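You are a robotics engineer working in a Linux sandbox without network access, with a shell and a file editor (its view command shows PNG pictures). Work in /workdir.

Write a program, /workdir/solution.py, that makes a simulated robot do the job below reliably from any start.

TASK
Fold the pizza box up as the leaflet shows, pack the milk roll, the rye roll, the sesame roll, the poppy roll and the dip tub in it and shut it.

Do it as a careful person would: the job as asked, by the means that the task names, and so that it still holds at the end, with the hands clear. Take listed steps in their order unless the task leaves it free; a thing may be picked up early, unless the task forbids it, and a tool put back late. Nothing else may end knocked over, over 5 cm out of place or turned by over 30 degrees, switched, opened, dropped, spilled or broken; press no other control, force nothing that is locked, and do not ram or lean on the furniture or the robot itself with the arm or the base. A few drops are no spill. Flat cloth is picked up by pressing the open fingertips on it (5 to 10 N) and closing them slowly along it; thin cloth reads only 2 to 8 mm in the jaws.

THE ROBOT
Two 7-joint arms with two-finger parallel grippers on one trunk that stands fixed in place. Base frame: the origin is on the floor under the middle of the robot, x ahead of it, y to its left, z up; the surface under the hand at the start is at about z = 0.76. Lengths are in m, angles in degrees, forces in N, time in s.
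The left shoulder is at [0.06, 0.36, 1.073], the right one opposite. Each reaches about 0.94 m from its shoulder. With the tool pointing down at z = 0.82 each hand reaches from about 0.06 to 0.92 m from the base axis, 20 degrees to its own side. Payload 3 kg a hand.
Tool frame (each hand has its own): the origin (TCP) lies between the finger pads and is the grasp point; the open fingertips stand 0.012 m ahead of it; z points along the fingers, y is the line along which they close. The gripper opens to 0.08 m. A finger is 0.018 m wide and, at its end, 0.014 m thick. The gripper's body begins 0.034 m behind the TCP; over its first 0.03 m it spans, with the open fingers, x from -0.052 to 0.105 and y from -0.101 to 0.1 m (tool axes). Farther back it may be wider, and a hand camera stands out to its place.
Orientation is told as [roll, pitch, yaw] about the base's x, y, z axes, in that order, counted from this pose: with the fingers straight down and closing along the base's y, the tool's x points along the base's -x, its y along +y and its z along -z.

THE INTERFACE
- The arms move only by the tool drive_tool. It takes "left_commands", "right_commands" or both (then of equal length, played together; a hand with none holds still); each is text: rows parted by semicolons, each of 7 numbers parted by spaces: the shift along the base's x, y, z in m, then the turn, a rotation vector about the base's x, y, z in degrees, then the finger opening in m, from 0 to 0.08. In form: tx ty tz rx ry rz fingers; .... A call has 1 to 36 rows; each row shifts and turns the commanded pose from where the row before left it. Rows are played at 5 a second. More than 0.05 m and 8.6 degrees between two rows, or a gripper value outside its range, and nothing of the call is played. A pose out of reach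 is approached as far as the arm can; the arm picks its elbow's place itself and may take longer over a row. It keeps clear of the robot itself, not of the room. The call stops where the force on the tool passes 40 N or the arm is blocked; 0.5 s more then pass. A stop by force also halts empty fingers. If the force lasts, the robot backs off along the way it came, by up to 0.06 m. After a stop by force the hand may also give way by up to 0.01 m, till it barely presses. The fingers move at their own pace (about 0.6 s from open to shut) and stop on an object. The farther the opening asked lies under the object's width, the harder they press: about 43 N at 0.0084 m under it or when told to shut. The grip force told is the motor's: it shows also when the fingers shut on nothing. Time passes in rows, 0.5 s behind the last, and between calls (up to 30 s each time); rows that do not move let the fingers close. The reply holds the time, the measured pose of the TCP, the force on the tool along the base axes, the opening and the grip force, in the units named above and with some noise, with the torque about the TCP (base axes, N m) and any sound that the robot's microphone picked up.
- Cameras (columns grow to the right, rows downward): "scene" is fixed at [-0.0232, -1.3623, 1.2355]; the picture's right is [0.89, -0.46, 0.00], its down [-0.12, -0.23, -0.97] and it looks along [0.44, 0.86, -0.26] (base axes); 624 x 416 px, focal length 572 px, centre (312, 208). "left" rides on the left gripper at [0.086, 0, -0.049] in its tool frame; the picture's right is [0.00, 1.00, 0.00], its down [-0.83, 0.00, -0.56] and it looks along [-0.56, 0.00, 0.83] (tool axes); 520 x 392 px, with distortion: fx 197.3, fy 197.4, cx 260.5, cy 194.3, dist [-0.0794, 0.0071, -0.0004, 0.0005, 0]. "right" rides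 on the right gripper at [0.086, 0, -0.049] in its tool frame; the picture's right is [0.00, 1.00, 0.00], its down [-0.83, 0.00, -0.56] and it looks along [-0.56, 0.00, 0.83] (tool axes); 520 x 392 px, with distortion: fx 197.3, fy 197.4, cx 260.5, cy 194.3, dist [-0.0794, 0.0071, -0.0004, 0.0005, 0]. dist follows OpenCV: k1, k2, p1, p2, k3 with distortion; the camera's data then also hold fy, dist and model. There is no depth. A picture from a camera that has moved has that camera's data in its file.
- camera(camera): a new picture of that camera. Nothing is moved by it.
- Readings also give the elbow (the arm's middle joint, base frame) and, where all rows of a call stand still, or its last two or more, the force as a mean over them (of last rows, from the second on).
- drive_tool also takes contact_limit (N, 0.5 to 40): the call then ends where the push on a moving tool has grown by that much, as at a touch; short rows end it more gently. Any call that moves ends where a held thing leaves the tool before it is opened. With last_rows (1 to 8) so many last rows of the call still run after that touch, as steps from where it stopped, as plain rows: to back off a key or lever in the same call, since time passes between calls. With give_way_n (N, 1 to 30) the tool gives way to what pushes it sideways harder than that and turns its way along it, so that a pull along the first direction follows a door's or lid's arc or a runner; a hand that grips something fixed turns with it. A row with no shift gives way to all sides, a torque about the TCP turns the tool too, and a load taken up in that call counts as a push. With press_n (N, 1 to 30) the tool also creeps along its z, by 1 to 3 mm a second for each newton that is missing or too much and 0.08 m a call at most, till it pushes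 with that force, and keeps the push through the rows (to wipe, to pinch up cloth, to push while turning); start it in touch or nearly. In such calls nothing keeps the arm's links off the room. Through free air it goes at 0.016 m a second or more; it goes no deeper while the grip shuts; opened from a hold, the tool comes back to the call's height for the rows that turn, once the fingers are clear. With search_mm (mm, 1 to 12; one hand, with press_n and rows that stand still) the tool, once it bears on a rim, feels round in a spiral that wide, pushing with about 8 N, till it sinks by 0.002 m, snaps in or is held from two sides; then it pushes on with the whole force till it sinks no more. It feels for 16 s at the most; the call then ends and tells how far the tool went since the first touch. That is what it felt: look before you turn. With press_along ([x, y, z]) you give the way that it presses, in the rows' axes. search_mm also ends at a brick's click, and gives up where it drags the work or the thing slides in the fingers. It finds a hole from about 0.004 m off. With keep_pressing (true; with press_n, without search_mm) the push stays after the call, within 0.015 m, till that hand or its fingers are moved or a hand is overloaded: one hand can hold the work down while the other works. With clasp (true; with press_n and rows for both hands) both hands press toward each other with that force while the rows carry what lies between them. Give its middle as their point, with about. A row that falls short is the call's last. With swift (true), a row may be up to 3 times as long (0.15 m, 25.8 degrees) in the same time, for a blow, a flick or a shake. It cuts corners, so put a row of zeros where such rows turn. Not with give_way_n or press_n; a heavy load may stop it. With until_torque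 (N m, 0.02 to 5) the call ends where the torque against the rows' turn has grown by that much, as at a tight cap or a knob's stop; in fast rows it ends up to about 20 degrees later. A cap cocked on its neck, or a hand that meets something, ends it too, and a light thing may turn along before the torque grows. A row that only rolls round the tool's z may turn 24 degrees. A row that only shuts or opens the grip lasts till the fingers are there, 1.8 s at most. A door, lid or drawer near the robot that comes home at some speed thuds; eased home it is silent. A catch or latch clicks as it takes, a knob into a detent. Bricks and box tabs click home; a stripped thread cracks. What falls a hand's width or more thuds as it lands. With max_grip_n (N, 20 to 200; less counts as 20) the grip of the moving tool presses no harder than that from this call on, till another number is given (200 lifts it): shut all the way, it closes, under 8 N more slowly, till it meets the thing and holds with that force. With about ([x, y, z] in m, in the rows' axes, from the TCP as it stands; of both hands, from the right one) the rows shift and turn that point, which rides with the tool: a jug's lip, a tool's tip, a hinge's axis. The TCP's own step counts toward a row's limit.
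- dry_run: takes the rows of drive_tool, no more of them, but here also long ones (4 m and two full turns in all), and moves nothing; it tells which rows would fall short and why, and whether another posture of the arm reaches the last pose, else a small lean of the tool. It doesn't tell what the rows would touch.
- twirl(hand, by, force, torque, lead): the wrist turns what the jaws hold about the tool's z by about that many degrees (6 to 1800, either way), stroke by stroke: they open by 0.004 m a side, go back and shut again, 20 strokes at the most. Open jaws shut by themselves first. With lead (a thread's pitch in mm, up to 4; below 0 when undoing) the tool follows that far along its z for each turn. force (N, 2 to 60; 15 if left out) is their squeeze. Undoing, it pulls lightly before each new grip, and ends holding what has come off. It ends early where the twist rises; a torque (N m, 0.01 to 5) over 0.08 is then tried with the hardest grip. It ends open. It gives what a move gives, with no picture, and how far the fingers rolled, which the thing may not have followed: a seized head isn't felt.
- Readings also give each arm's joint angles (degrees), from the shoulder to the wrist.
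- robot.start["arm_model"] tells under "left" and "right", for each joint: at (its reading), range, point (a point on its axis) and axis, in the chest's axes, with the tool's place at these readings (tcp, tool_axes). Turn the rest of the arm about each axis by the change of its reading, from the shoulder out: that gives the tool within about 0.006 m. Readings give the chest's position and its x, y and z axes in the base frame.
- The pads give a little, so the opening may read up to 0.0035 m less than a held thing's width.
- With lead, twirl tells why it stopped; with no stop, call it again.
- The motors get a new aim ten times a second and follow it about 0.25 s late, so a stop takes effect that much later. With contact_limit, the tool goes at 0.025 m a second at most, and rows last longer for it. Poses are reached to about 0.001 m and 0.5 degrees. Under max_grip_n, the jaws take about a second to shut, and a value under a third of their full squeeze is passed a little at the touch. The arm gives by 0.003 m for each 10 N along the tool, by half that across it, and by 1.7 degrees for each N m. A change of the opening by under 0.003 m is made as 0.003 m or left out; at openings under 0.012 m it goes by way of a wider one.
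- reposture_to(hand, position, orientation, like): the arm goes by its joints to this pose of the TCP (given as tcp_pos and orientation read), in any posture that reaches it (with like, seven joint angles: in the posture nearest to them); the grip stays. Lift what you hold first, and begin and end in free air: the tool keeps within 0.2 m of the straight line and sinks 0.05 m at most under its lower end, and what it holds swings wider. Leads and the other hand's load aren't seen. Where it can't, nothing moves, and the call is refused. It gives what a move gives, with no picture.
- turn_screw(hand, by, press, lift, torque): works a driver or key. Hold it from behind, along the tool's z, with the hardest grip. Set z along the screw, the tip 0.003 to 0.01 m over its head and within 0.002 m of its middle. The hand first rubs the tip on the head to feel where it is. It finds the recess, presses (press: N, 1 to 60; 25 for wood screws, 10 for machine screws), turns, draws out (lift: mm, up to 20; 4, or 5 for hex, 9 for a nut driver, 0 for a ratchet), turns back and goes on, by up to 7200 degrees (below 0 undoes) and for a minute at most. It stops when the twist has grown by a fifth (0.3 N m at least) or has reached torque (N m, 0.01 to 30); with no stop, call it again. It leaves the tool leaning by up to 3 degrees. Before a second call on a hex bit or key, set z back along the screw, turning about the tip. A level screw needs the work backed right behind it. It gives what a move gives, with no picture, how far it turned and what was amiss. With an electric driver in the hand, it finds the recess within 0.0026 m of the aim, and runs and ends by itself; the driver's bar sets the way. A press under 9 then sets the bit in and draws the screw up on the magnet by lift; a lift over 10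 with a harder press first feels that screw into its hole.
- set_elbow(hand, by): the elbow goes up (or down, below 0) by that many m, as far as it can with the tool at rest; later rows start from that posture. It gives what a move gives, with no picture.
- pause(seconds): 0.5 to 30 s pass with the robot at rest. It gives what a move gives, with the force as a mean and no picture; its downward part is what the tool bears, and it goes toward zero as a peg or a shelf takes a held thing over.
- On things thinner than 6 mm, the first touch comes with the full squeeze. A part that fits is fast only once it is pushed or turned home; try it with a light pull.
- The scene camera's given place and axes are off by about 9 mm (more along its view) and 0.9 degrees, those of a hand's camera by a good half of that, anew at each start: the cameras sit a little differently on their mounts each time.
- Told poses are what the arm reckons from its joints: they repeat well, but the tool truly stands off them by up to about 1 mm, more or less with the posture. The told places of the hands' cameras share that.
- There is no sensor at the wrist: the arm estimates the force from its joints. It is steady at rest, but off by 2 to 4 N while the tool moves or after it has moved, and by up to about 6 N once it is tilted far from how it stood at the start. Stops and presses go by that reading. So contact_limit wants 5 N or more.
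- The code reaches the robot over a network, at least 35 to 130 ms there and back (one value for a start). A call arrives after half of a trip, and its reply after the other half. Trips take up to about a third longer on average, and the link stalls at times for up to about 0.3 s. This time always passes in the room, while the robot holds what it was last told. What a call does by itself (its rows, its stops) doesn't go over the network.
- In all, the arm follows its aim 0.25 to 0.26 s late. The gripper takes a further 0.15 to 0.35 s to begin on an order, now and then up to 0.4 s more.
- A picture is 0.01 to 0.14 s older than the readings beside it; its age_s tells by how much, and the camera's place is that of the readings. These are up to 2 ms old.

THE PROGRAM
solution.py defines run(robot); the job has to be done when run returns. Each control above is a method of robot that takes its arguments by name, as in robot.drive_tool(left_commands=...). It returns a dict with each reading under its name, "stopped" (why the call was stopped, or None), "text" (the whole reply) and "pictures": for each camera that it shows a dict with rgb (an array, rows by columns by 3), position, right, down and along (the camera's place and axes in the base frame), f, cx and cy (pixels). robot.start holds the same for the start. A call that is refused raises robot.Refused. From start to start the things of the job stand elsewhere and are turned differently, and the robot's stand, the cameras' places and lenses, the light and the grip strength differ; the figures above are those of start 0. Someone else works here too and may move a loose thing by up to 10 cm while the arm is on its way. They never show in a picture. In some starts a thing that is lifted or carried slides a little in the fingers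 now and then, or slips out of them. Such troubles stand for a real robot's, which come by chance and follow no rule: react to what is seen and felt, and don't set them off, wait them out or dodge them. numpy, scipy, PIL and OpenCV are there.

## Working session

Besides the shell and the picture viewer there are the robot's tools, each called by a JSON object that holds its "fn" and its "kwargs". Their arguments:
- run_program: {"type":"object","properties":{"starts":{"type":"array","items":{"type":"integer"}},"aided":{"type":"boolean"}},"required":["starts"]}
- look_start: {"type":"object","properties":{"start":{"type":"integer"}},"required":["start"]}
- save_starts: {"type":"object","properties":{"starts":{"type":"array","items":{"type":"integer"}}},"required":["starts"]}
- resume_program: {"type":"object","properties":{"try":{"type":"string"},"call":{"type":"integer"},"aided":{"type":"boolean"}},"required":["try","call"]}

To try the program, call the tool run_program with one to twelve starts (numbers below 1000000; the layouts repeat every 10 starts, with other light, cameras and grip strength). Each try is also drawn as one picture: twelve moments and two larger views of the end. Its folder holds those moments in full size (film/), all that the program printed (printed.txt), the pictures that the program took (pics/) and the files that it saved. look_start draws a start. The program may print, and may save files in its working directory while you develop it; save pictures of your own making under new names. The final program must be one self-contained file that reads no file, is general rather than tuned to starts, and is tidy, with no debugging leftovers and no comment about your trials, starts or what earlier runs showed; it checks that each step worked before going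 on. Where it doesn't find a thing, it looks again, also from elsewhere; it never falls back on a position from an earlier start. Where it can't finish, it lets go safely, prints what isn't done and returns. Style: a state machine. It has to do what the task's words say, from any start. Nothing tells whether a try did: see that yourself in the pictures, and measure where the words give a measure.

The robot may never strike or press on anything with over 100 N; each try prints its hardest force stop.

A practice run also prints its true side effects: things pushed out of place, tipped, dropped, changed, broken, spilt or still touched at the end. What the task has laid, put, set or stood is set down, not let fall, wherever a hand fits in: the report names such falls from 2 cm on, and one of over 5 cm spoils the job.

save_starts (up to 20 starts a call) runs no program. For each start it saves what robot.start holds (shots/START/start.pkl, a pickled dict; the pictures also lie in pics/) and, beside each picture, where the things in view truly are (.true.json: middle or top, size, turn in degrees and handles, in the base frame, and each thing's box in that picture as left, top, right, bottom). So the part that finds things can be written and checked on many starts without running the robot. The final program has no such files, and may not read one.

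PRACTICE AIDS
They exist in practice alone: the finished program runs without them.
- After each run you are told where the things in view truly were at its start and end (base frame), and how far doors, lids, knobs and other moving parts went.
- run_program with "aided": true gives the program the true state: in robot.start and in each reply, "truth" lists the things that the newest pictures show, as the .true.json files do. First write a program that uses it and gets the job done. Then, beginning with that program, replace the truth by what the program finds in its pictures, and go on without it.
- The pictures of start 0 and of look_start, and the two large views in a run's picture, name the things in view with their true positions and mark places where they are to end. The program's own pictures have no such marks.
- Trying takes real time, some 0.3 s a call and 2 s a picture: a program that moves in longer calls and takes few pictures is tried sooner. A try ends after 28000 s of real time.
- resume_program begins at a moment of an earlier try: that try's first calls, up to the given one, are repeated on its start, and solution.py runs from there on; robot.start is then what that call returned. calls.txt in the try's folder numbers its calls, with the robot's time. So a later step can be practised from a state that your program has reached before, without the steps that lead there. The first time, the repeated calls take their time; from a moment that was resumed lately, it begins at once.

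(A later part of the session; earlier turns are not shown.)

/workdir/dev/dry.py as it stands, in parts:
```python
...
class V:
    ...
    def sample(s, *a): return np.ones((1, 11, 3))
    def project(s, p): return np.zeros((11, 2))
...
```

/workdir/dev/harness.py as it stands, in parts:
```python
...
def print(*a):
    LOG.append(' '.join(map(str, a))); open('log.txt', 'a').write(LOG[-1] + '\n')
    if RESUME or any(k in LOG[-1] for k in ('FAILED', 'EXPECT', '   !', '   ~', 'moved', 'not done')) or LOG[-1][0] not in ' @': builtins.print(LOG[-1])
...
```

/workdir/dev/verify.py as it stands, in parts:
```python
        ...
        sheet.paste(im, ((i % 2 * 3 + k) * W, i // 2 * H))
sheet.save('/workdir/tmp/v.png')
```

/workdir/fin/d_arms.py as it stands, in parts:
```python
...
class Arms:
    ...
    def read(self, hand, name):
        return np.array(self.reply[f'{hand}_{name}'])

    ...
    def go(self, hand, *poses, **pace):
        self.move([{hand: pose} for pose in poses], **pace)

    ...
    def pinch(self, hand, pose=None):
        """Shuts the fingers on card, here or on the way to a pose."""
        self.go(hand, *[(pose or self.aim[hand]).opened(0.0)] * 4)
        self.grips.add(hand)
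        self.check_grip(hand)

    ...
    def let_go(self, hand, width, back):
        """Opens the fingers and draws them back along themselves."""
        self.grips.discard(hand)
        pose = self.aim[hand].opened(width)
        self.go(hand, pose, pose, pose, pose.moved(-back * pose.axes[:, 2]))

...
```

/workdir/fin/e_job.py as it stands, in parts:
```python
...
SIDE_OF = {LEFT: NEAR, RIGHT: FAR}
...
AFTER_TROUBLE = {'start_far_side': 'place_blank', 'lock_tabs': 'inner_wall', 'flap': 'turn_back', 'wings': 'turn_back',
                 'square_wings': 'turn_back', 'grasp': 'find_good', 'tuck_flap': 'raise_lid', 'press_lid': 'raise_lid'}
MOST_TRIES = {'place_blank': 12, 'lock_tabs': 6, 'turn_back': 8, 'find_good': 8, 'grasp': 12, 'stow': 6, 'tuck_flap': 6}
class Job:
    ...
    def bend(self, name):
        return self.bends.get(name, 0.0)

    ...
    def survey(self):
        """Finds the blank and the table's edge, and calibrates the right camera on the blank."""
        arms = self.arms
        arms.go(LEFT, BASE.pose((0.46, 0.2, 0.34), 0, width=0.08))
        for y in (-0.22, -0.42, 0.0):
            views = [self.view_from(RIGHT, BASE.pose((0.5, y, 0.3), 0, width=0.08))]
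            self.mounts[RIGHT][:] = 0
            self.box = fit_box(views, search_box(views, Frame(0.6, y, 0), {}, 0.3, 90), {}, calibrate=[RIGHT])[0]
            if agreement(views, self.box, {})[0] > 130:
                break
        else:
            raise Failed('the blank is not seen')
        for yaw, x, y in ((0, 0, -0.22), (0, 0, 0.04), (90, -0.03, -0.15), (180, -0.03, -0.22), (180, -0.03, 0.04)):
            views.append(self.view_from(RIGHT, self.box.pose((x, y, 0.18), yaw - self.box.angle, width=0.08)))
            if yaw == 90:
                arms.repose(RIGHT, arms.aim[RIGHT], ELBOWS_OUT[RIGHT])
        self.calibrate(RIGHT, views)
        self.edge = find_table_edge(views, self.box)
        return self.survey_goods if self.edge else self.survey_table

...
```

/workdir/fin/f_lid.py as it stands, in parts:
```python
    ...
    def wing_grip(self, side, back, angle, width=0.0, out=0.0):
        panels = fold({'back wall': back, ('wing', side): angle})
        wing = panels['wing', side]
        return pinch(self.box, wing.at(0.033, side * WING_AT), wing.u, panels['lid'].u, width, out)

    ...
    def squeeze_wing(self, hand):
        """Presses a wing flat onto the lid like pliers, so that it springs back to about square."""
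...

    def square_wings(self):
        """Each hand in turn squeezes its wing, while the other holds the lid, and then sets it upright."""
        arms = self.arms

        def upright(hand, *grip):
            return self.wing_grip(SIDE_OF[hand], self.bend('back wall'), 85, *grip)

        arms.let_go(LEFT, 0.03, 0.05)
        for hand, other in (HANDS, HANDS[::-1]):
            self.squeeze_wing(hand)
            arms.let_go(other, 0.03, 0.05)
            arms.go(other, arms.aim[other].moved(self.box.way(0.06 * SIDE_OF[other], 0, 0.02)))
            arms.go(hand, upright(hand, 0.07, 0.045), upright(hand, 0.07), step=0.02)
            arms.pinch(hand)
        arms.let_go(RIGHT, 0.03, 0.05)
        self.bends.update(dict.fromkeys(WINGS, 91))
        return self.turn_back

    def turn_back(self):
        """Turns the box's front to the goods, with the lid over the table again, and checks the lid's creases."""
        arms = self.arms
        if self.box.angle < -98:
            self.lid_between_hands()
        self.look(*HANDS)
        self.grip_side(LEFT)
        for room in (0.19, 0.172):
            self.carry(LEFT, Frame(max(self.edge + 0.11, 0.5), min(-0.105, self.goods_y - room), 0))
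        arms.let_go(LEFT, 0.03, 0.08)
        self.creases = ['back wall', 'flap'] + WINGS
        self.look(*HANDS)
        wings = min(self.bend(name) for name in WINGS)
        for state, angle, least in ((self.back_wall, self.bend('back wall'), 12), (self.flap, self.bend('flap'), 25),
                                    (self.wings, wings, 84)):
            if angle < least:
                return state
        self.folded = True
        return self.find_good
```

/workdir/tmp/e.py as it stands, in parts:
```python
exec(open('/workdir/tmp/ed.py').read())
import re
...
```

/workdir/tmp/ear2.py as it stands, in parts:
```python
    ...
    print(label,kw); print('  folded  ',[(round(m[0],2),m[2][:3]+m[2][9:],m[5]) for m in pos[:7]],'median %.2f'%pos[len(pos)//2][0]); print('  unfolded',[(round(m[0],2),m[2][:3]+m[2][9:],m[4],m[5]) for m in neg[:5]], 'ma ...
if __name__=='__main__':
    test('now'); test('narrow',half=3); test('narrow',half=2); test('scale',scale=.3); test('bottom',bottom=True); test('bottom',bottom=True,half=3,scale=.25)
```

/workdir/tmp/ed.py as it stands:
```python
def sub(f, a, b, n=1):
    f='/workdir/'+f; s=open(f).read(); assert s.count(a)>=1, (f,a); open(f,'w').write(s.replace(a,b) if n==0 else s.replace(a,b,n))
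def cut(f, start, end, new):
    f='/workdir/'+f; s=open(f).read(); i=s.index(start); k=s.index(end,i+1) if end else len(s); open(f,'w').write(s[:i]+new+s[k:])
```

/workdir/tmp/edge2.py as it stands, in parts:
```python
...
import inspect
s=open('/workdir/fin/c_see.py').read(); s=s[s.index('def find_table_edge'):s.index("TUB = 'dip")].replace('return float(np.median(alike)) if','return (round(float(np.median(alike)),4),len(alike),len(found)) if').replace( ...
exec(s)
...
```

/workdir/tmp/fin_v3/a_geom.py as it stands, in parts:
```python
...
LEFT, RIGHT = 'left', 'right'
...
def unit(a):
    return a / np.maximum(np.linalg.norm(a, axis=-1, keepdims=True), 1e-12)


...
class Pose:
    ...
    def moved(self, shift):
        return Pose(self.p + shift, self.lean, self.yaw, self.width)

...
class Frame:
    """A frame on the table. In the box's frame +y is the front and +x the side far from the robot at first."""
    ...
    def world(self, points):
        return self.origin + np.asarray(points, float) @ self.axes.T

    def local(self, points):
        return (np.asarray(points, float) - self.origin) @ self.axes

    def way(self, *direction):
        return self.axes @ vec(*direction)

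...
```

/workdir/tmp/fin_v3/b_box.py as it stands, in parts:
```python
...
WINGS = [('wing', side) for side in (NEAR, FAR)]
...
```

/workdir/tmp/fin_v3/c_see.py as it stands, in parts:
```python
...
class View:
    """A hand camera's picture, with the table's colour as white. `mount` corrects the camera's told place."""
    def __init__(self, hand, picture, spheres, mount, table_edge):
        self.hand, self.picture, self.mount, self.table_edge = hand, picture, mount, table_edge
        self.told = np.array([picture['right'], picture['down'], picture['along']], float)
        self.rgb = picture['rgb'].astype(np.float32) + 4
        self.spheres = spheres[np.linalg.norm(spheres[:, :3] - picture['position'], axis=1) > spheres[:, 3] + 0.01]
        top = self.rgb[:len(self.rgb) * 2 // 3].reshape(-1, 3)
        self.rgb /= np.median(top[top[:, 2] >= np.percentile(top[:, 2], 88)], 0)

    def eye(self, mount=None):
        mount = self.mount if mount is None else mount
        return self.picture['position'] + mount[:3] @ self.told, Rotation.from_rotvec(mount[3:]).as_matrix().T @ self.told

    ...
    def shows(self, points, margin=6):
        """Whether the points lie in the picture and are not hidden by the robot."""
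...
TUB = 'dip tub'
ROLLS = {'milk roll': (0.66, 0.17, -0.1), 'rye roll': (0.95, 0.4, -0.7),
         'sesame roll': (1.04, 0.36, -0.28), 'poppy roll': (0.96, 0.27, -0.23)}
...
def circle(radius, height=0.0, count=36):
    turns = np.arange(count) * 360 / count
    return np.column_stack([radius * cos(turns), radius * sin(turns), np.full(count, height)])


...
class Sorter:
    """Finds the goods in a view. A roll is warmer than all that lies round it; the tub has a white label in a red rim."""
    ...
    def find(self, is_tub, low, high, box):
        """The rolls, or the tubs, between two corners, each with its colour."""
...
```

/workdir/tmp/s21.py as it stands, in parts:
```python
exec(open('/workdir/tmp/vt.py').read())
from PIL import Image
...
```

```bash
cd /workdir; sed -i "s/self.bend('back wall'), 85, \*grip)/self.bend('back wall'), 92, *grip)/; s/dict.fromkeys(WINGS, 91)/dict.fromkeys(WINGS, 92)/" fin/f_lid.py; grep -n "gap" dev/dry.py dev/fake.py | head; python dev/dry.py 0123456789 2>&1 | grep -v "inner_wall\|lock_tabs\|flap  " | tail -40; python mk.py RESUME=115_start3094@226 EXP=x30 SAVE=0
cat > tmp/g1.py <<'E'
import sys
exec(open('/workdir/tmp/vt.py').read())
def load(f):
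    d=pickle.load(open(f,'rb')); h,p,s,m=d['view']; d['V']=View(h,p,s,m,d['edge']); b=d['box']; d['B']=b and Frame(b['x'],b['y'],b['angle']); return d
if __name__=='__main__':
    ims=[]
    for f in sys.argv[1:]:
        d=load(f); v=d['V']; S=Sorter(v); im=cv2.resize(v.picture['rgb'][...,::-1],None,fx=1.2,fy=1.2).copy()
        reach=.3 if d['state']=='survey_goods' else .13
        low,high=(np.clip(d['hand'][0][:2]+w*reach,(d['edge'],-1),(d['edge']+.36,1)) for w in (-1,1))
        print(f,d['state'],d['good'],{k:np.round(t['centre'][:2],3).tolist() for k,t in d['true'].items()})
        for g,c in S.find(False,low,high,None if d['state']=='survey_goods' else d['B']):
            near=min(d['true'],key=lambda k:np.linalg.norm(d['true'][k]['centre'][:2]-g.origin[:2]))
            print('  ',np.round(g.origin[:2],3),g.floor,near,np.round(c,2),{k[:3]:round(np.linalg.norm((c-r)/(.1,.04,.2)),1) for k,r in ROLLS.items()})
            cv2.circle(im,tuple((v.project(g.world((0,0,g.floor+.022)))*1.2).astype(int)),4,(255,0,0),-1)
        ims.append(im)
    cv2.imwrite('/workdir/tmp/v.png',np.hstack(ims))
E
python tmp/g1.py runs/115_start3053/goods016.pkl runs/115_start3053/goods261.pkl
```

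```text
dev/fake.py:32:        g = kin.gap(S['left'], S['right']); s.note('gap', g[0] * 1000, g[1] + '/' + g[2])
dev/fake.py:35:            g = kin.selfgap(S[h]); s.note('gself' + h[0], g[0] * 1000, g[2])
== layout 0
square_wings | gap=17(hand/hand squeeze_wing+23<square_wings+9)
turn_back    | gap=17(hand/hand look+8<turn_back+5)
time 775.2000000000235
== layout 1
square_wings | gap=17(hand/hand squeeze_wing+23<square_wings+9)
turn_back    | gap=17(hand/hand look+8<turn_back+5)
time 787.400000000026
== layout 2
square_wings | gap=17(hand/hand squeeze_wing+23<square_wings+9)
turn_back    | gap=17(hand/hand look+8<turn_back+5)
time 790.6000000000266
== layout 3
square_wings | gap=17(hand/hand squeeze_wing+23<square_wings+9)
turn_back    | gap=17(hand/hand look+8<turn_back+5)
time 787.8000000000262
== layout 4
square_wings | gap=17(hand/hand squeeze_wing+23<square_wings+9)
turn_back    | gap=17(hand/hand look+8<turn_back+5)
time 788.2000000000263
== layout 5
square_wings | gap=17(hand/hand squeeze_wing+23<square_wings+9)
turn_back    | gap=17(hand/hand look+8<turn_back+5)
time 777.2000000000239
== layout 6
square_wings | gap=17(hand/hand squeeze_wing+23<square_wings+9)
turn_back    | gap=17(hand/hand look+8<turn_back+5)
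time 790.2000000000266
== layout 7
square_wings | gap=17(hand/hand squeeze_wing+23<square_wings+9)
turn_back    | gap=17(hand/hand look+8<turn_back+5)
time 786.4000000000258
== layout 8
square_wings | gap=17(hand/hand squeeze_wing+23<square_wings+9)
turn_back    | gap=17(hand/hand look+8<turn_back+5)
time 777.0000000000238
== layout 9
square_wings | gap=17(hand/hand squeeze_wing+23<square_wings+9)
turn_back    | gap=17(hand/hand look+8<turn_back+5)
time 787.200000000026
resume /workdir/runs/115_start3094/state226.pkl
runs/115_start3053/goods016.pkl survey_goods None {'milk roll': [0.47, 0.145], 'rye roll': [0.488, 0.063], 'sesame roll': [0.554, 0.164], 'poppy roll': [0.572, 0.082], 'dip tub': [0.671, 0.062]}
   [0.558 0.159] 0.008 sesame roll [ 0.99  0.34 -0.04] {'mil': np.float64(5.4), 'rye': np.float64(3.6), 'ses': np.float64(1.4), 'pop': np.float64(2.0)}
   [0.493 0.06 ] 0.008 rye roll [ 0.93  0.41 -0.39] {'mil': np.float64(6.8), 'rye': np.float64(1.6), 'ses': np.float64(1.9), 'pop': np.float64(3.7)}
   [0.576 0.078] 0.008 poppy roll [ 0.83  0.16 -0.01] {'mil': np.float64(1.8), 'rye': np.float64(7.0), 'ses': np.float64(5.6), 'pop': np.float64(3.2)}
   [0.766 0.324] 0.008 sesame roll [ 0.67  0.26 -0.25] {'mil': np.float64(2.4), 'rye': np.float64(5.0), 'ses': np.float64(4.5), 'pop': np.float64(2.9)}
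runs/115_start3053/goods261.pkl grasp milk roll {'milk roll': [0.47, 0.145], 'rye roll': [0.488, 0.063], 'sesame roll': [0.554, 0.164], 'poppy roll': [0.572, 0.082], 'dip tub': [0.671, 0.062]}
   [0.553 0.164] 0.008 sesame roll [ 0.98  0.32 -0.02] {'mil': np.float64(5.0), 'rye': np.float64(4.0), 'ses': np.float64(1.8), 'pop': np.float64(1.7)}
   [0.488 0.064] 0.008 rye roll [ 0.92  0.42 -0.44] {'mil': np.float64(6.9), 'rye': np.float64(1.4), 'ses': np.float64(2.0), 'pop': np.float64(3.8)}
   [0.572 0.082] 0.008 poppy roll [ 0.81  0.15 -0.01] {'mil': np.float64(1.6), 'rye': np.float64(7.3), 'ses': np.float64(5.9), 'pop': np.float64(3.6)}
```

{"fn": "resume_program", "kwargs": {"try": "115_start3094", "call": 226, "aided": true}}

```text
start 3094: the program ran to its end; ended at 567 s after 65 calls; force stops 0; side effects: none; picture: runs/122_start3094/film.png
truly, at the start (base frame, m): pizza box middle [0.563, -0.32, 0.761], turned -164.0 degrees; milk roll middle [0.487, 0.072, 0.782], turned -90.0 degrees; pizza box inside top [0.564, -0.322, 0.763], turned -164.0 degrees; rye roll middle [0.487, -0.012, 0.781], turned -65.0 degrees; sesame roll middle [0.573, 0.072, 0.781], turned -40.0 degrees; poppy roll middle [0.573, -0.012, 0.781], turned -15.0 degrees; dip tub middle [0.666, -0.011, 0.773], turned -77.0 degrees; bread board middle [0.53, 0.03, 0.764], turned -90.0 degrees; pizza box right side middle [0.449, -0.352, 0.761], turned to 0.0 degrees (shut 90.0, open 0.0); pizza box right back ear middle [0.483, -0.47, 0.761], turned to 0.0 degrees (shut 90.0, open 0.0); pizza box back wall middle [0.596, -0.439, 0.761], turned to -0.0 degrees (shut 90.0, open 0.0); pizza box right front ear middle [0.417, -0.234, 0.761], turned to -0.0 degrees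 (shut 90.0, open 0.0); pizza box inner wall middle [0.514, -0.144, 0.761], turned to 0.0 degrees (shut 90.0, open 0.0); pizza box front wall middle [0.53, -0.201, 0.761], turned to -0.0 degrees (shut 90.0, open 0.0); pizza box wall top middle [0.522, -0.172, 0.761], turned to -0.0 degrees (shut 90.0, open 0.0); pizza box left side middle [0.677, -0.288, 0.761], turned to 0.0 degrees (shut 90.0, open 0.0)
truly, at the end (base frame, m): pizza box middle [0.6, -0.202, 0.761], turned 90.0 degrees; milk roll middle [0.487, 0.072, 0.782], turned -90.0 degrees; pizza box inside top [0.599, -0.202, 0.763], turned 90.0 degrees; rye roll middle [0.487, -0.012, 0.781], turned -65.0 degrees; sesame roll middle [0.573, 0.072, 0.781], turned -40.0 degrees; poppy roll middle [0.573, -0.012, 0.781], turned -15.0 degrees; dip tub middle [0.666, -0.011, 0.773], turned -77.0 degrees; pizza box left lid wing middle [0.374, -0.288, 0.837], turned to 92.2 degrees (shut 90.0, open 0.0); pizza box right lid wing middle [0.375, -0.115, 0.837], turned to 92.0 degrees (shut 90.0, open 0.0); pizza box lid flap middle [0.278, -0.201, 0.871], turned to 49.5 degrees (shut 90.0, open 0.0); pizza box lid middle [0.37, -0.202, 0.816], turned to -1.5 degrees (shut 90.0, open 0.0); pizza box left back ear middle [0.505, -0.264, 0.788], turned to 86.7 degrees (shut 90.0, open 0.0); pizza box back wall middle [0.479, -0.202, 0.772], turned to 23.1 degrees (shut 90.0, open 0.0); pizza box right back ear middle [0.505, -0.14, 0.788], turned to 84.6 degrees (shut 90.0, open 0.0); bread board middle [0.53, 0.03, 0.764], turned -90.0 degrees; pizza box left side middle [0.6, -0.294, 0.788], turned to 89.8 degrees (shut 90.0, open 0.0)
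truly, parts that move: pizza box right side turns from 90 (shut) to 0 (open) degrees: 0 at the start, 0 to 89.6 on the way, 89.5 at the end; pizza box right back ear turns from 90 (shut) to 0 (open) degrees: 0 at the start, 0 to 85.2 on the way, 84.6 at the end; pizza box back wall turns from 90 (shut) to 0 (open) degrees: -0 at the start, -0 to 24.5 on the way, 23.1 at the end; pizza box right front ear turns from 90 (shut) to 0 (open) degrees: -0 at the start, -0 to 89.6 on the way, 89.6 at the end; pizza box inner wall turns from 90 (shut) to 0 (open) degrees: 0 at the start, 0 to 91 on the way, 91 at the end; pizza box front wall turns from 90 (shut) to 0 (open) degrees: -0 at the start, -0 to 89.5 on the way, 89.5 at the end; pizza box wall top turns from 90 (shut) to 0 (open) degrees: -0 at the start, -0 to 88.2 on the way, 88.2 at the end; pizza box left side turns from 90 (shut) to 0 (open) degrees: 0 at the start, 0 to 89.8 on the way, 89.8 at the end
   peek 229 begin [-1. -0.] -0.2 bw 24 flap 50 wn 8 [-2.  1. -1.] [-2.  1.  0.] [0.1, 41.5]
   peek 233 9 w 0.0297 0.0026 [ 18. -68.] 14.8 bw 24 wn 8 [-0.  1.  1.] [-2. -0.  1.] [0.0, 40.9]
   peek 244 16 w 0.0026 0.0026 [3. 1.] -0.8 bw 24 lid -0 flap 50 wn 101 wf 1 [-2.  6.  0.] [-2. -2.  4.] [41.1, 40.9]
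   peek 248 9 w 0.0026 0.0026 [ 0. -0.] -0.3 bw 24 lid -1 flap 50 wn 44 wf 0 [-0.  2.  1.] [-2. -1.  4.] [41.0, 40.9]
   peek 252 16 w 0.0026 0.0026 [1. 1.] -0.4 bw 22 lid 2 flap 50 wn 42 wf 102 [-2. -3. -1.] [-1.  4.  5.] [41.2, 41.1]
   peek 256 9 w 0.0026 0.0026 [1. 0.] -0.8 bw 22 lid 1 flap 50 wn 43 wf 45 [-2.  1. -0.] [1. 1. 3.] [40.9, 40.8]
   peek 263 21 w 0.0356 0.0026 [ 1. -0.] -0.1 bw 23 lid -0 flap 50 wn 99 wf 45 [-1.  7.  0.] [-1. -5.  2.] [0.3, 41.1]
   peek 267 13 w 0.0069 0.0026 [3. 2.] -1.9 bw 23 lid 0 flap 50 wn 172 wf 48 [-0.  2.  1.] [-1. -1.  3.] [41.2, 40.9]
   peek 278 21 w 0.0026 0.0356 [-4.  1.] 0.3 bw 23 lid -1 flap 50 wn 94 wf 95 [-1.  6.  0.] [-1. -2.  4.] [41.1, 0.0]
   peek 282 13 w 0.0026 0.0073 [-7.  3.] 2.2 bw 23 lid -1 flap 50 wn 98 wf 172 [ 0.  3. -0.] [-3. -0.  3.] [40.7, 20.7]
   peek 291 end [1. 0.] -0.2 bw 23 lid -2 flap 50 wn 92 wf 92 [ 1.  2. -1.] [-2.  2.  2.] [0.1, 0.1]
```

View /workdir/tmp/v.png

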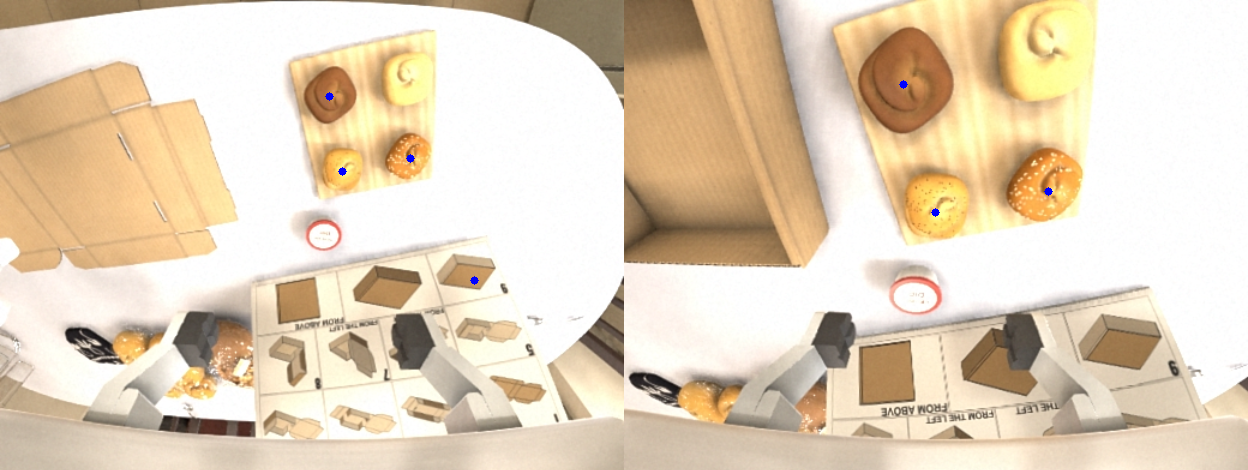

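```bash
cd /workdir; cat > tmp/e1.py <<'E'
exec(open('/workdir/tmp/ed.py').read())
cut('fin/f_lid.py', '    def square_wings(self):', '    def turn_back(self):', '''    def square_wings(self):
        """Each hand in turn squeezes its wing, while the other holds the lid, and then sets it upright."""
        arms = self.arms

        def at(hand, angle, *grip):
            return self.wing_grip(SIDE_OF[hand], self.bend('back wall'), angle, *grip)

        def take(hand, angle):
            arms.go(hand, at(hand, angle, 0.07, 0.045), at(hand, angle, 0.07), step=0.02)
            arms.pinch(hand)

        def leave(hand):
            arms.let_go(hand, 0.03, 0.05)
            arms.go(hand, arms.aim[hand].moved(self.box.way(0.06 * SIDE_OF[hand], 0, 0.02)))

        leave(LEFT)
        self.squeeze_wing(LEFT)
        leave(RIGHT)
        take(LEFT, 83)
        self.squeeze_wing(RIGHT)
        arms.go(LEFT, *[at(LEFT, angle) for angle in (87, 92, 92)])
        leave(LEFT)
        take(RIGHT, 92)
        leave(RIGHT)
        self.bends.update(dict.fromkeys(WINGS, 92))
        return self.turn_back

''')
E
python tmp/e1.py; python dev/dry.py 0123456789 2>&1 | grep -v "inner_wall\|lock_tabs\|flap  " | tr '\n' ' '; echo
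cat > tmp/g2.py <<'E'
exec(open('/workdir/tmp/g1.py').read().split("if __name__")[0])
for run in ['115_start3053','115_start3060','115_start3054','115_start3064','115_start3036','115_start3094','115_start3084','115_start3090']:
    f=sorted(glob.glob(f'/workdir/runs/{run}/goods*.pkl'))[0]; d=load(f); v=d['V']; raw=v.picture['rgb'].astype(np.float32)
    print(run,'white',np.round(((raw+4)/v.rgb)[0,0]-4), 'clipped',np.round((raw[:260]>250).mean((0,1)),2))
    C={k:np.array(t['centre']) for k,t in d['true'].items()}
    for k in ROLLS:
        pts=np.vstack([C[k]+circle(r,.008) for r in (.006,.012,.017)]); c=np.median(v.sample(raw,v.project(pts)[None])[0],0); n=np.median(v.sample(v.rgb,v.project(pts)[None])[0],0)
        print('  ',k[:5],c.round(),'R/B %.2f R/G %.2f G/B %.2f'%(np.log(n[0]/n[2]),np.log(n[0]/n[1]),np.log(n[1]/n[2])))
    pts=np.mean([C[k] for k in ROLLS],0)+circle(.012,-.013); c=np.median(v.sample(raw,v.project(pts)[None])[0],0); n=np.median(v.sample(v.rgb,v.project(pts)[None])[0],0)
    print('   board',c.round(),'R/B %.2f R/G %.2f G/B %.2f'%(np.log(n[0]/n[2]),np.log(n[0]/n[1]),np.log(n[1]/n[2])))
E
python tmp/g2.py; ls runs/*/goods*.pkl | wc -l; python mk.py RESUME=115_start3094@226 STOP=find_good SAVE=0
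```

```text
== layout 0 square_wings | gap=18(hand/hand leave+1<square_wings+23) time 778.2000000000238 == layout 1 square_wings | gap=18(hand/hand leave+1<square_wings+23) time 790.4000000000266 == layout 2 square_wings | gap=18(hand/hand leave+1<square_wings+23) time 793.6000000000269 == layout 3 square_wings | gap=18(hand/hand leave+1<square_wings+23) time 790.8000000000267 == layout 4 square_wings | gap=18(hand/hand leave+1<square_wings+23) time 791.2000000000268 == layout 5 square_wings | gap=18(hand/hand leave+1<square_wings+23) time 780.2000000000244 == layout 6 square_wings | gap=18(hand/hand leave+1<square_wings+23) time 793.2000000000271 == layout 7 square_wings | gap=18(hand/hand leave+1<square_wings+23) time 789.4000000000264 == layout 8 square_wings | gap=18(hand/hand leave+1<square_wings+23) time 780.0000000000242 == layout 9 square_wings | gap=18(hand/hand leave+1<square_wings+23) time 790.2000000000265 
115_start3053 white [255. 255. 255.] clipped [0.65 0.5  0.46]
   milk  [254. 254. 166.] R/B 0.42 R/G 0.00 G/B 0.41
   rye r [176. 112.  66.] R/B 0.95 R/G 0.43 G/B 0.52
   sesam [249. 173.  91.] R/B 0.98 R/G 0.36 G/B 0.62
   poppy [254. 215. 110.] R/B 0.82 R/G 0.16 G/B 0.66
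   board [255. 250. 185.] R/B 0.31 R/G 0.02 G/B 0.30
115_start3060 white [243. 234. 234.] clipped [0.02 0.   0.  ]
   milk  [213. 171. 105.] R/B 0.65 R/G 0.18 G/B 0.48
   rye r [112.  70.  41.] R/B 0.90 R/G 0.42 G/B 0.49
   sesam [182. 123.  63.] R/B 0.99 R/G 0.35 G/B 0.64
   poppy [192. 142.  71.] R/B 0.92 R/G 0.26 G/B 0.66
   board [172. 142. 101.] R/B 0.48 R/G 0.15 G/B 0.33
115_start3054 white [228. 205. 192.] clipped [0. 0. 0.]
   milk  [228. 175. 102.] R/B 0.61 R/G 0.15 G/B 0.46
   rye r [122.  70.  39.] R/B 0.90 R/G 0.42 G/B 0.48
   sesam [196. 122.  55.] R/B 1.05 R/G 0.36 G/B 0.69
   poppy [192. 132.  66.] R/B 0.86 R/G 0.26 G/B 0.61
   board [205. 157. 101.] R/B 0.52 R/G 0.16 G/B 0.36
115_start3064 white [237. 223. 210.] clipped [0. 0. 0.]
   milk  [229. 178. 103.] R/B 0.66 R/G 0.19 G/B 0.48
   rye r [123.  71.  37.] R/B 1.02 R/G 0.47 G/B 0.55
   sesam [180. 113.  52.] R/B 1.07 R/G 0.40 G/B 0.67
   poppy [209. 148.  70.] R/B 0.93 R/G 0.28 G/B 0.66
   board [198. 156. 108.] R/B 0.48 R/G 0.17 G/B 0.30
115_start3036 white [174. 167. 166.] clipped [0. 0. 0.]
   milk  [144. 114.  65.] R/B 0.72 R/G 0.19 G/B 0.53
   rye r [73. 44. 23.] R/B 1.01 R/G 0.43 G/B 0.57
   sesam [121.  74.  33.] R/B 1.17 R/G 0.43 G/B 0.74
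   poppy [127.  91.  44.] R/B 0.96 R/G 0.28 G/B 0.68
   board [125.  99.  70.] R/B 0.52 R/G 0.18 G/B 0.33
115_start3094 white [214. 207. 202.] clipped [0. 0. 0.]
   milk  [179. 145.  87.] R/B 0.64 R/G 0.17 G/B 0.46
   rye r [93. 58. 31.] R/B 0.96 R/G 0.42 G/B 0.53
   sesam [151.  99.  46.] R/B 1.08 R/G 0.37 G/B 0.71
   poppy [166. 122.  56.] R/B 0.98 R/G 0.27 G/B 0.71
   board [166. 137.  96.] R/B 0.48 R/G 0.16 G/B 0.32
115_start3084 white [244. 226. 211.] clipped [0. 0. 0.]
   milk  [221. 170.  98.] R/B 0.65 R/G 0.18 G/B 0.47
   rye r [103.  60.  32.] R/B 0.95 R/G 0.44 G/B 0.51
   sesam [163. 102.  47.] R/B 1.03 R/G 0.38 G/B 0.65
   poppy [175. 122.  56.] R/B 0.95 R/G 0.28 G/B 0.67
   board [169. 133.  90.] R/B 0.47 R/G 0.16 G/B 0.31
115_start3090 white [175. 171. 170.] clipped [0. 0. 0.]
   milk  [157. 128.  75.] R/B 0.69 R/G 0.17 G/B 0.51
   rye r [76. 49. 26.] R/B 0.96 R/G 0.40 G/B 0.57
   sesam [128.  84.  40.] R/B 1.07 R/G 0.39 G/B 0.68
   poppy [137. 100.  48.] R/B 0.97 R/G 0.28 G/B 0.69
   board [137. 112.  79.] R/B 0.50 R/G 0.17 G/B 0.33
1468
resume /workdir/runs/115_start3094/state226.pkl
```

{"fn": "resume_program", "kwargs": {"try": "115_start3094", "call": 226, "aided": true}}

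```text
start 3094: the program ran to its end; ended at 604 s after 52 calls; force stops 0; side effects: none; picture: runs/123_start3094/film.png
truly, at the start (base frame, m): pizza box middle [0.563, -0.32, 0.761], turned -164.0 degrees; milk roll middle [0.487, 0.072, 0.782], turned -90.0 degrees; pizza box inside top [0.564, -0.322, 0.763], turned -164.0 degrees; rye roll middle [0.487, -0.012, 0.781], turned -65.0 degrees; sesame roll middle [0.573, 0.072, 0.781], turned -40.0 degrees; poppy roll middle [0.573, -0.012, 0.781], turned -15.0 degrees; dip tub middle [0.666, -0.011, 0.773], turned -77.0 degrees; bread board middle [0.53, 0.03, 0.764], turned -90.0 degrees; pizza box right side middle [0.449, -0.352, 0.761], turned to 0.0 degrees (shut 90.0, open 0.0); pizza box right back ear middle [0.483, -0.47, 0.761], turned to 0.0 degrees (shut 90.0, open 0.0); pizza box back wall middle [0.596, -0.439, 0.761], turned to -0.0 degrees (shut 90.0, open 0.0); pizza box right front ear middle [0.417, -0.234, 0.761], turned to -0.0 degrees (shut 90.0, open 0.0); pizza box inner wall middle [0.514, -0.144, 0.761], turned to 0.0 degrees (shut 90.0, open 0.0); pizza box front wall middle [0.53, -0.201, 0.761], turned to -0.0 degrees (shut 90.0, open 0.0); pizza box wall top middle [0.522, -0.172, 0.761], turned to -0.0 degrees (shut 90.0, open 0.0); pizza box left side middle [0.677, -0.288, 0.761], turned to 0.0 degrees (shut 90.0, open 0.0)
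truly, at the end (base frame, m): pizza box middle [0.512, -0.184, 0.761], turned 180.0 degrees; milk roll middle [0.487, 0.072, 0.782], turned -90.0 degrees; pizza box inside top [0.512, -0.186, 0.763], turned 180.0 degrees; rye roll middle [0.487, -0.012, 0.781], turned -65.0 degrees; sesame roll middle [0.573, 0.072, 0.781], turned -40.0 degrees; poppy roll middle [0.573, -0.012, 0.781], turned -15.0 degrees; dip tub middle [0.666, -0.011, 0.773], turned -77.0 degrees; pizza box lid flap middle [0.511, -0.508, 0.867], turned to 49.5 degrees (shut 90.0, open 0.0); pizza box lid middle [0.511, -0.416, 0.814], turned to -1.8 degrees (shut 90.0, open 0.0); pizza box left lid wing middle [0.598, -0.412, 0.835], turned to 92.1 degrees (shut 90.0, open 0.0); pizza box wall top middle [0.512, -0.091, 0.815], turned to 88.1 degrees (shut 90.0, open 0.0); pizza box right lid wing middle [0.425, -0.411, 0.835], turned to 91.8 degrees (shut 90.0, open 0.0); pizza box inner wall middle [0.512, -0.095, 0.789], turned to 91.1 degrees (shut 90.0, open 0.0); pizza box front wall middle [0.512, -0.087, 0.788], turned to 89.5 degrees (shut 90.0, open 0.0); pizza box left side middle [0.603, -0.184, 0.788], turned to 89.8 degrees (shut 90.0, open 0.0); pizza box right side middle [0.42, -0.184, 0.788], turned to 90.3 degrees (shut 90.0, open 0.0)
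truly, parts that move: pizza box right side turns from 90 (shut) to 0 (open) degrees: 0 at the start, 0 to 90.3 on the way, 90.3 at the end; pizza box right back ear turns from 90 (shut) to 0 (open) degrees: 0 at the start, 0 to 85.2 on the way, 84.6 at the end; pizza box back wall turns from 90 (shut) to 0 (open) degrees: -0 at the start, -0 to 24.5 on the way, 22.5 at the end; pizza box right front ear turns from 90 (shut) to 0 (open) degrees: -0 at the start, -0 to 89.6 on the way, 89.6 at the end; pizza box inner wall turns from 90 (shut) to 0 (open) degrees: 0 at the start, 0 to 91.1 on the way, 91.1 at the end; pizza box front wall turns from 90 (shut) to 0 (open) degrees: -0 at the start, -0 to 89.5 on the way, 89.5 at the end; pizza box wall top turns from 90 (shut) to 0 (open) degrees: -0 at the start, -0 to 88.2 on the way, 88.1 at the end; pizza box left side turns from 90 (shut) to 0 (open) degrees: 0 at the start, 0 to 89.9 on the way, 89.8 at the end
@226 wings
@238 square_wings
@261 turn_back
   look 266 (0.601 -0.203 -90.0) err -0.2 0.6 0.2 305/324 | bw 22/22
   look 278 (0.512 -0.184 -0.0) err -0.8 -0.2 0.0 271/317 | bw 21/? flap 53/50 wn 100/92 wf 92/92
@278 find_good
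```

```bash
cd /workdir; sed -i "s/self.box.way(0.06 \* SIDE_OF\[hand\], 0, 0.02)/self.box.way(0.08 * SIDE_OF[hand], 0, 0.02)/" fin/f_lid.py; nproc; python - <<'E'
import pickle,glob,numpy as np
R=[]
for f in sorted(glob.glob('/workdir/shots/3*/start.pkl')):
    s=pickle.load(open(f,'rb'))
    R.append((f.split('/')[-2],*[(s['pictures'][h]['rgb'][:260,:,c]>250).mean() for h in('left','right') for c in (0,2)]))
for k in (1,3):
    print([(r[0],round(r[k],2),round(r[k+1],2)) for r in sorted(R,key=lambda r:-r[k])[:8]])
E
cat > tmp/g3.py <<'E'
exec(open('/workdir/tmp/g1.py').read().split("if __name__")[0])
from multiprocessing import Pool
cv2.setNumThreads(1)
GAIN=float(sys.argv[1]); STEP=int(sys.argv[2])
def one(f):
    d=pickle.load(open(f,'rb')); h,p,s,m=d['view']
    if d['state'] in('tuck_flap','stow') or not d['true'] or 'hand' not in d: return []
    if GAIN:
        top=p['rgb'][:260].reshape(-1,3).astype(float); w=np.median(top[top[:,2]>=np.percentile(top[:,2],88)],0)
        if w.max()<250: p=dict(p,rgb=np.clip(p['rgb']*(GAIN*255/w.mean()),0,255).astype(np.uint8))
    v=View(h,p,s,m,d['edge']); b=d['box']; B=Frame(b['x'],b['y'],b['angle']); S=Sorter(v)
    reach=.3 if d['state']=='survey_goods' else .22 if d['hand'][0][2]>.96 else .13
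    low,high=(np.clip(d['hand'][0][:2]+w*reach,(d['edge'],-1),(d['edge']+.36,1)) for w in (-1,1))
    C={k:np.array(t['centre']) for k,t in d['true'].items()}; out=[]; got={}
    for tub in (False,True):
        for g,c in S.find(tub,low,high,None if d['state']=='survey_goods' else B):
            if tub and c[0]>=.4: continue
            near=min(C,key=lambda k:np.linalg.norm(C[k][:2]-g.origin[:2])); e=np.linalg.norm(C[near][:2]-g.origin[:2])
            mis=0 if tub else min(np.linalg.norm((c-r)/(.1,.04,.2)) for r in ROLLS.values())
            if e<.02 and (near==TUB)==tub: got[near]=(e,c,mis,g.floor)
            elif mis<4: out.append(('false',f,'tub' if tub else 'roll',round(g.x-d['edge'],3),round(g.y,3),round(mis,1),near,round(e,3)))
    for k,c in C.items():
        px=v.project(c+circle(.03))
        want=(c[:2]>low+.005).all() and (c[:2]<high-.005).all() and v.shows(c+circle(.024),2).all() and unit(v.eye()[0]-c)[2]>.6
        inbox=(np.abs(B.local(c)[:2])<.09).all() and d['state']!='survey_goods'
        if want and (k==d['good'] or d['state']=='survey_goods' or inbox and d['hand'][0][2]>.89 and abs(d['hand'][0][1]-B.y)<.04): out.append(('want',f,k,'survey' if d['state']=='survey_goods' else 'box' if inbox else 'board',got.get(k)))
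    return out
files=sorted(glob.glob('/workdir/runs/*/goods*.pkl')); files=[f for i,f in enumerate(files) if i%STEP==0 or '3053' in f or int(f[-7:-4])<30]
with Pool(8) as P: R=sum(P.map(one,files),[])
from collections import defaultdict
D=defaultdict(list)
for r in R:
    if r[0]=='want': D[r[2],r[3]].append(r)
for k in sorted(D):
    g=[r[4] for r in D[k] if r[4]]; miss=[r[1][14:-4] for r in D[k] if not r[4]]
    print(k,'%d/%d'%(len(g),len(D[k])),'err max %.1f'%(1000*max([x[0] for x in g],default=0)),'misfit max %.1f'%max([x[2] for x in g],default=0),np.round(np.mean([x[1] for x in g],0),2),miss[:4])
F=[r for r in R if r[0]=='false']; print(len(F),'false')
for r in F[:14]: print(r[1][14:],*r[2:])
E
time python tmp/g3.py 0 2
```

```text
2
[('3053', np.float64(0.38), np.float64(0.27)), ('3023', np.float64(0.32), np.float64(0.07)), ('3001', np.float64(0.26), np.float64(0.08)), ('3026', np.float64(0.23), np.float64(0.03)), ('3032', np.float64(0.18), np.float64(0.08)), ('3031', np.float64(0.15), np.float64(0.01)), ('3060', np.float64(0.12), np.float64(0.09)), ('3082', np.float64(0.1), np.float64(0.05))]
[('3050', np.float64(0.13), np.float64(0.07)), ('3001', np.float64(0.06), np.float64(0.0)), ('3091', np.float64(0.06), np.float64(0.0)), ('3060', np.float64(0.04), np.float64(0.05)), ('3095', np.float64(0.04), np.float64(0.0)), ('3064', np.float64(0.03), np.float64(0.01)), ('3029', np.float64(0.03), np.float64(0.02)), ('3026', np.float64(0.03), np.float64(0.0))]
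('dip tub', 'board') 57/57 err max 2.2 misfit max 0.0 [0.1  0.03 0.07] []
('dip tub', 'box') 18/18 err max 2.2 misfit max 0.0 [0.07 0.02 0.16] []
('dip tub', 'survey') 69/69 err max 12.9 misfit max 0.0 [ 0.18  0.1  -0.05] []
('milk roll', 'board') 64/65 err max 2.2 misfit max 1.1 [ 0.66  0.17 -0.13] ['115_start3053/goods264']
('milk roll', 'box') 100/100 err max 3.0 misfit max 1.5 [ 0.66  0.17 -0.02] []
('milk roll', 'survey') 68/69 err max 14.0 misfit max 1.5 [ 0.68  0.18 -0.2 ] ['115_start3053/goods016']
('poppy roll', 'board') 68/68 err max 2.7 misfit max 2.4 [ 0.96  0.28 -0.3 ] []
('poppy roll', 'box') 48/49 err max 4.1 misfit max 2.2 [ 0.98  0.28 -0.27] ['115_start3053/goods355']
('poppy roll', 'survey') 69/69 err max 12.7 misfit max 1.8 [ 0.95  0.27 -0.29] []
('rye roll', 'board') 54/54 err max 2.0 misfit max 1.8 [ 0.94  0.41 -0.72] []
('rye roll', 'box') 89/89 err max 2.9 misfit max 1.9 [ 0.94  0.4  -0.62] []
('rye roll', 'survey') 69/69 err max 14.0 misfit max 1.6 [ 0.97  0.42 -0.8 ] []
('sesame roll', 'board') 59/59 err max 2.5 misfit max 1.9 [ 1.04  0.36 -0.32] []
('sesame roll', 'box') 68/68 err max 2.8 misfit max 1.5 [ 1.    0.34 -0.24] []
('sesame roll', 'survey') 69/69 err max 13.6 misfit max 1.5 [ 1.05  0.37 -0.36] []
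53 false
056_start0/goods016.pkl roll 0.355 0.324 3.9 sesame roll 0.278
056_start6/goods016.pkl roll 0.352 0.432 3.2 sesame roll 0.261
056_start9/goods016.pkl roll 0.348 0.418 3.8 sesame roll 0.28
071_start1/goods016.pkl roll 0.36 0.421 3.0 sesame roll 0.274
071_start2/goods016.pkl roll 0.364 0.375 2.6 sesame roll 0.278
075_start12/goods016.pkl roll 0.355 0.379 2.8 sesame roll 0.277
075_start14/goods016.pkl roll 0.352 0.274 3.7 sesame roll 0.271
075_start19/goods016.pkl roll 0.361 0.416 3.2 sesame roll 0.288
075_start3/goods016.pkl roll 0.358 0.33 3.6 sesame roll 0.263
075_start7/goods016.pkl roll 0.362 0.438 3.1 sesame roll 0.287
075_start8/goods016.pkl roll 0.36 0.423 2.0 sesame roll 0.277
082_start20/goods016.pkl roll 0.365 0.32 3.3 sesame roll 0.282
082_start23/goods016.pkl roll 0.34 0.315 3.3 sesame roll 0.24
082_start24/goods016.pkl roll 0.346 0.27 2.9 sesame roll 0.263
real	0m27.377s
user	0m51.181s
sys	0m2.029s
```

```bash
cd /workdir; cat >> tmp/g3.py <<'E'
print(sorted((r[3],r[2][0]) for r in F)[:25])
E
sed -i 's/^for r in F\[:14\]/for r in sorted(F,key=lambda r:r[3])[:8]/; s/Pool(8)/Pool(2)/' tmp/g3.py; python tmp/g3.py 1.5 3 | cut -c1-260
cat > tmp/e1.py <<'E'
exec(open('/workdir/tmp/ed.py').read())
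sub('fin/c_see.py', '''        self.rgb = picture['rgb'].astype(np.float32) + 4
''', '''        self.rgb = picture['rgb'].astype(np.float32) + 4
        # Where the red is overexposed, it is guessed from the green and the blue, as for something yellow or brown.
        red, green, blue = np.moveaxis(self.rgb, -1, 0)
        np.maximum(red, (red > 250) * green * (green / blue) ** 0.42, out=red)
''')
E
python tmp/e1.py; echo; python tmp/g3.py 1.5 3 | cut -c1-260
```

```text
('dip tub', 'board') 40/41 err max 2.0 misfit max 0.0 [0. 0. 0.] ['082_start27/goods432']
('dip tub', 'box') 19/19 err max 2.2 misfit max 0.0 [ 0.  0. -0.] []
('dip tub', 'survey') 67/69 err max 13.6 misfit max 0.0 [ 0.03  0.02 -0.01] ['082_start24/goods016', '099_start1056/goods016']
('milk roll', 'board') 4/45 err max 5.4 misfit max 6.0 [ 0.48  0.05 -0.06] ['056_start0/goods251', '071_start1/goods281', '071_start2/goods286', '071_start5/goods250']
('milk roll', 'box') 0/90 err max 0.0 misfit max 0.0 nan ['056_start0/goods295', '056_start6/goods321', '056_start6/goods348', '056_start6/goods373']
('milk roll', 'survey') 31/69 err max 18.8 misfit max 5.8 [ 0.57  0.1  -0.06] ['056_start0/goods016', '056_start9/goods016', '071_start2/goods016', '071_start5/goods016']
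('poppy roll', 'board') 46/46 err max 5.3 misfit max 4.3 [ 0.88  0.17 -0.06] []
('poppy roll', 'box') 44/45 err max 4.3 misfit max 4.1 [ 0.9   0.19 -0.02] ['115_start3053/goods355']
('poppy roll', 'survey') 69/69 err max 13.2 misfit max 4.3 [ 0.87  0.17 -0.03] []
('rye roll', 'board') 37/37 err max 8.2 misfit max 4.7 [ 1.02  0.45 -0.33] []
('rye roll', 'box') 79/79 err max 2.6 misfit max 5.3 [ 1.04  0.45 -0.24] []
('rye roll', 'survey') 69/69 err max 14.0 misfit max 4.5 [ 1.03  0.45 -0.43] []
('sesame roll', 'board') 38/38 err max 5.1 misfit max 2.6 [ 1.02  0.3  -0.03] []
('sesame roll', 'box') 60/60 err max 3.2 misfit max 2.8 [ 0.97  0.26 -0.01] []
('sesame roll', 'survey') 69/69 err max 13.8 misfit max 3.1 [ 1.04  0.33 -0.05] []
89 false
075_start3/goods263.pkl roll 0.054 0.124 2.4 milk roll 0.026
056_start0/goods251.pkl roll 0.055 0.088 2.1 milk roll 0.03
056_start0/goods016.pkl roll 0.06 0.09 2.2 milk roll 0.026
115_start3067/goods395.pkl tub 0.06 -0.129 0 milk roll 0.008
099_start1054/goods442.pkl tub 0.061 -0.207 0 milk roll 0.008
115_start2028/goods311.pkl tub 0.061 -0.131 0 milk roll 0.009
115_start2028/goods404.pkl tub 0.061 -0.132 0 milk roll 0.008
075_start3/goods016.pkl roll 0.063 0.115 2.4 milk roll 0.03
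[(np.float64(0.054), 'r'), (np.float64(0.055), 'r'), (np.float64(0.06), 'r'), (np.float64(0.06), 't'), (np.float64(0.061), 't'), (np.float64(0.061), 't'), (np.float64(0.061), 't'), (np.float64(0.063), 'r'), (np.float64(0.064), 't'), (np.float64(0.066), 'r'), (

('dip tub', 'board') 41/41 err max 2.1 misfit max 0.0 [0. 0. 0.] []
('dip tub', 'box') 19/19 err max 2.2 misfit max 0.0 [ 0.  0. -0.] []
('dip tub', 'survey') 68/69 err max 13.6 misfit max 0.0 [ 0.03  0.02 -0.  ] ['082_start24/goods016']
('milk roll', 'board') 22/45 err max 12.0 misfit max 4.2 [0.62 0.18 0.11] ['056_start0/goods251', '071_start5/goods250', '075_start12/goods285', '075_start16/goods275']
('milk roll', 'box') 14/90 err max 5.2 misfit max 5.2 [0.51 0.15 0.12] ['056_start0/goods295', '056_start6/goods373', '056_start9/goods375', '056_start9/goods402']
('milk roll', 'survey') 64/69 err max 14.2 misfit max 4.0 [0.64 0.19 0.1 ] ['056_start0/goods016', '082_start24/goods016', '099_start1050/goods016', '115_start3054/goods016']
('poppy roll', 'board') 46/46 err max 2.8 misfit max 3.0 [1.02 0.3  0.04] []
('poppy roll', 'box') 44/45 err max 4.0 misfit max 2.7 [1.03 0.31 0.06] ['115_start3053/goods355']
('poppy roll', 'survey') 69/69 err max 12.7 misfit max 2.8 [0.99 0.29 0.07] []
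('rye roll', 'board') 37/37 err max 2.1 misfit max 4.7 [ 1.01  0.45 -0.33] []
('rye roll', 'box') 79/79 err max 2.6 misfit max 5.3 [ 1.04  0.45 -0.24] []
('rye roll', 'survey') 69/69 err max 14.0 misfit max 4.6 [ 1.03  0.45 -0.43] []
('sesame roll', 'board') 38/38 err max 5.8 misfit max 2.5 [1.06 0.34 0.  ] []
('sesame roll', 'box') 60/60 err max 3.2 misfit max 2.9 [1.02 0.32 0.05] []
('sesame roll', 'survey') 69/69 err max 13.7 misfit max 3.4 [ 1.06  0.35 -0.03] []
71 false
056_start0/goods016.pkl roll 0.051 0.096 2.2 milk roll 0.027
115_start2028/goods404.pkl tub 0.057 -0.133 0 milk roll 0.004
075_start8/goods425.pkl tub 0.06 -0.147 0 milk roll 0.004
115_start2028/goods311.pkl tub 0.06 -0.132 0 milk roll 0.007
089_start1038/goods306.pkl roll 0.061 0.227 2.2 sesame roll 0.103
082_start27/goods348.pkl tub 0.065 -0.146 0 milk roll 0.007
071_start5/goods288.pkl tub 0.066 -0.148 0 milk roll 0.007
082_start27/goods348.pkl roll 0.202 -0.038 2.4 sesame roll 0.064
[(np.float64(0.051), 'r'), (np.float64(0.057), 't'), (np.float64(0.06), 't'), (np.float64(0.06), 't'), (np.float64(0.061), 'r'), (np.float64(0.065), 't'), (np.float64(0.066), 't'), (np.float64(0.202), 'r'), (np.float64(0.208), 'r'), (np.float64(0.244), 'r'), (
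numpy/_core/fromnumeric.py:3860: RuntimeWarning: Mean of empty slice.
  return _methods._mean(a, axis=axis, dtype=dtype,
numpy/_core/_methods.py:144: RuntimeWarning: invalid value encountered in scalar divide
  ret = ret.dtype.type(ret / rcount)
```

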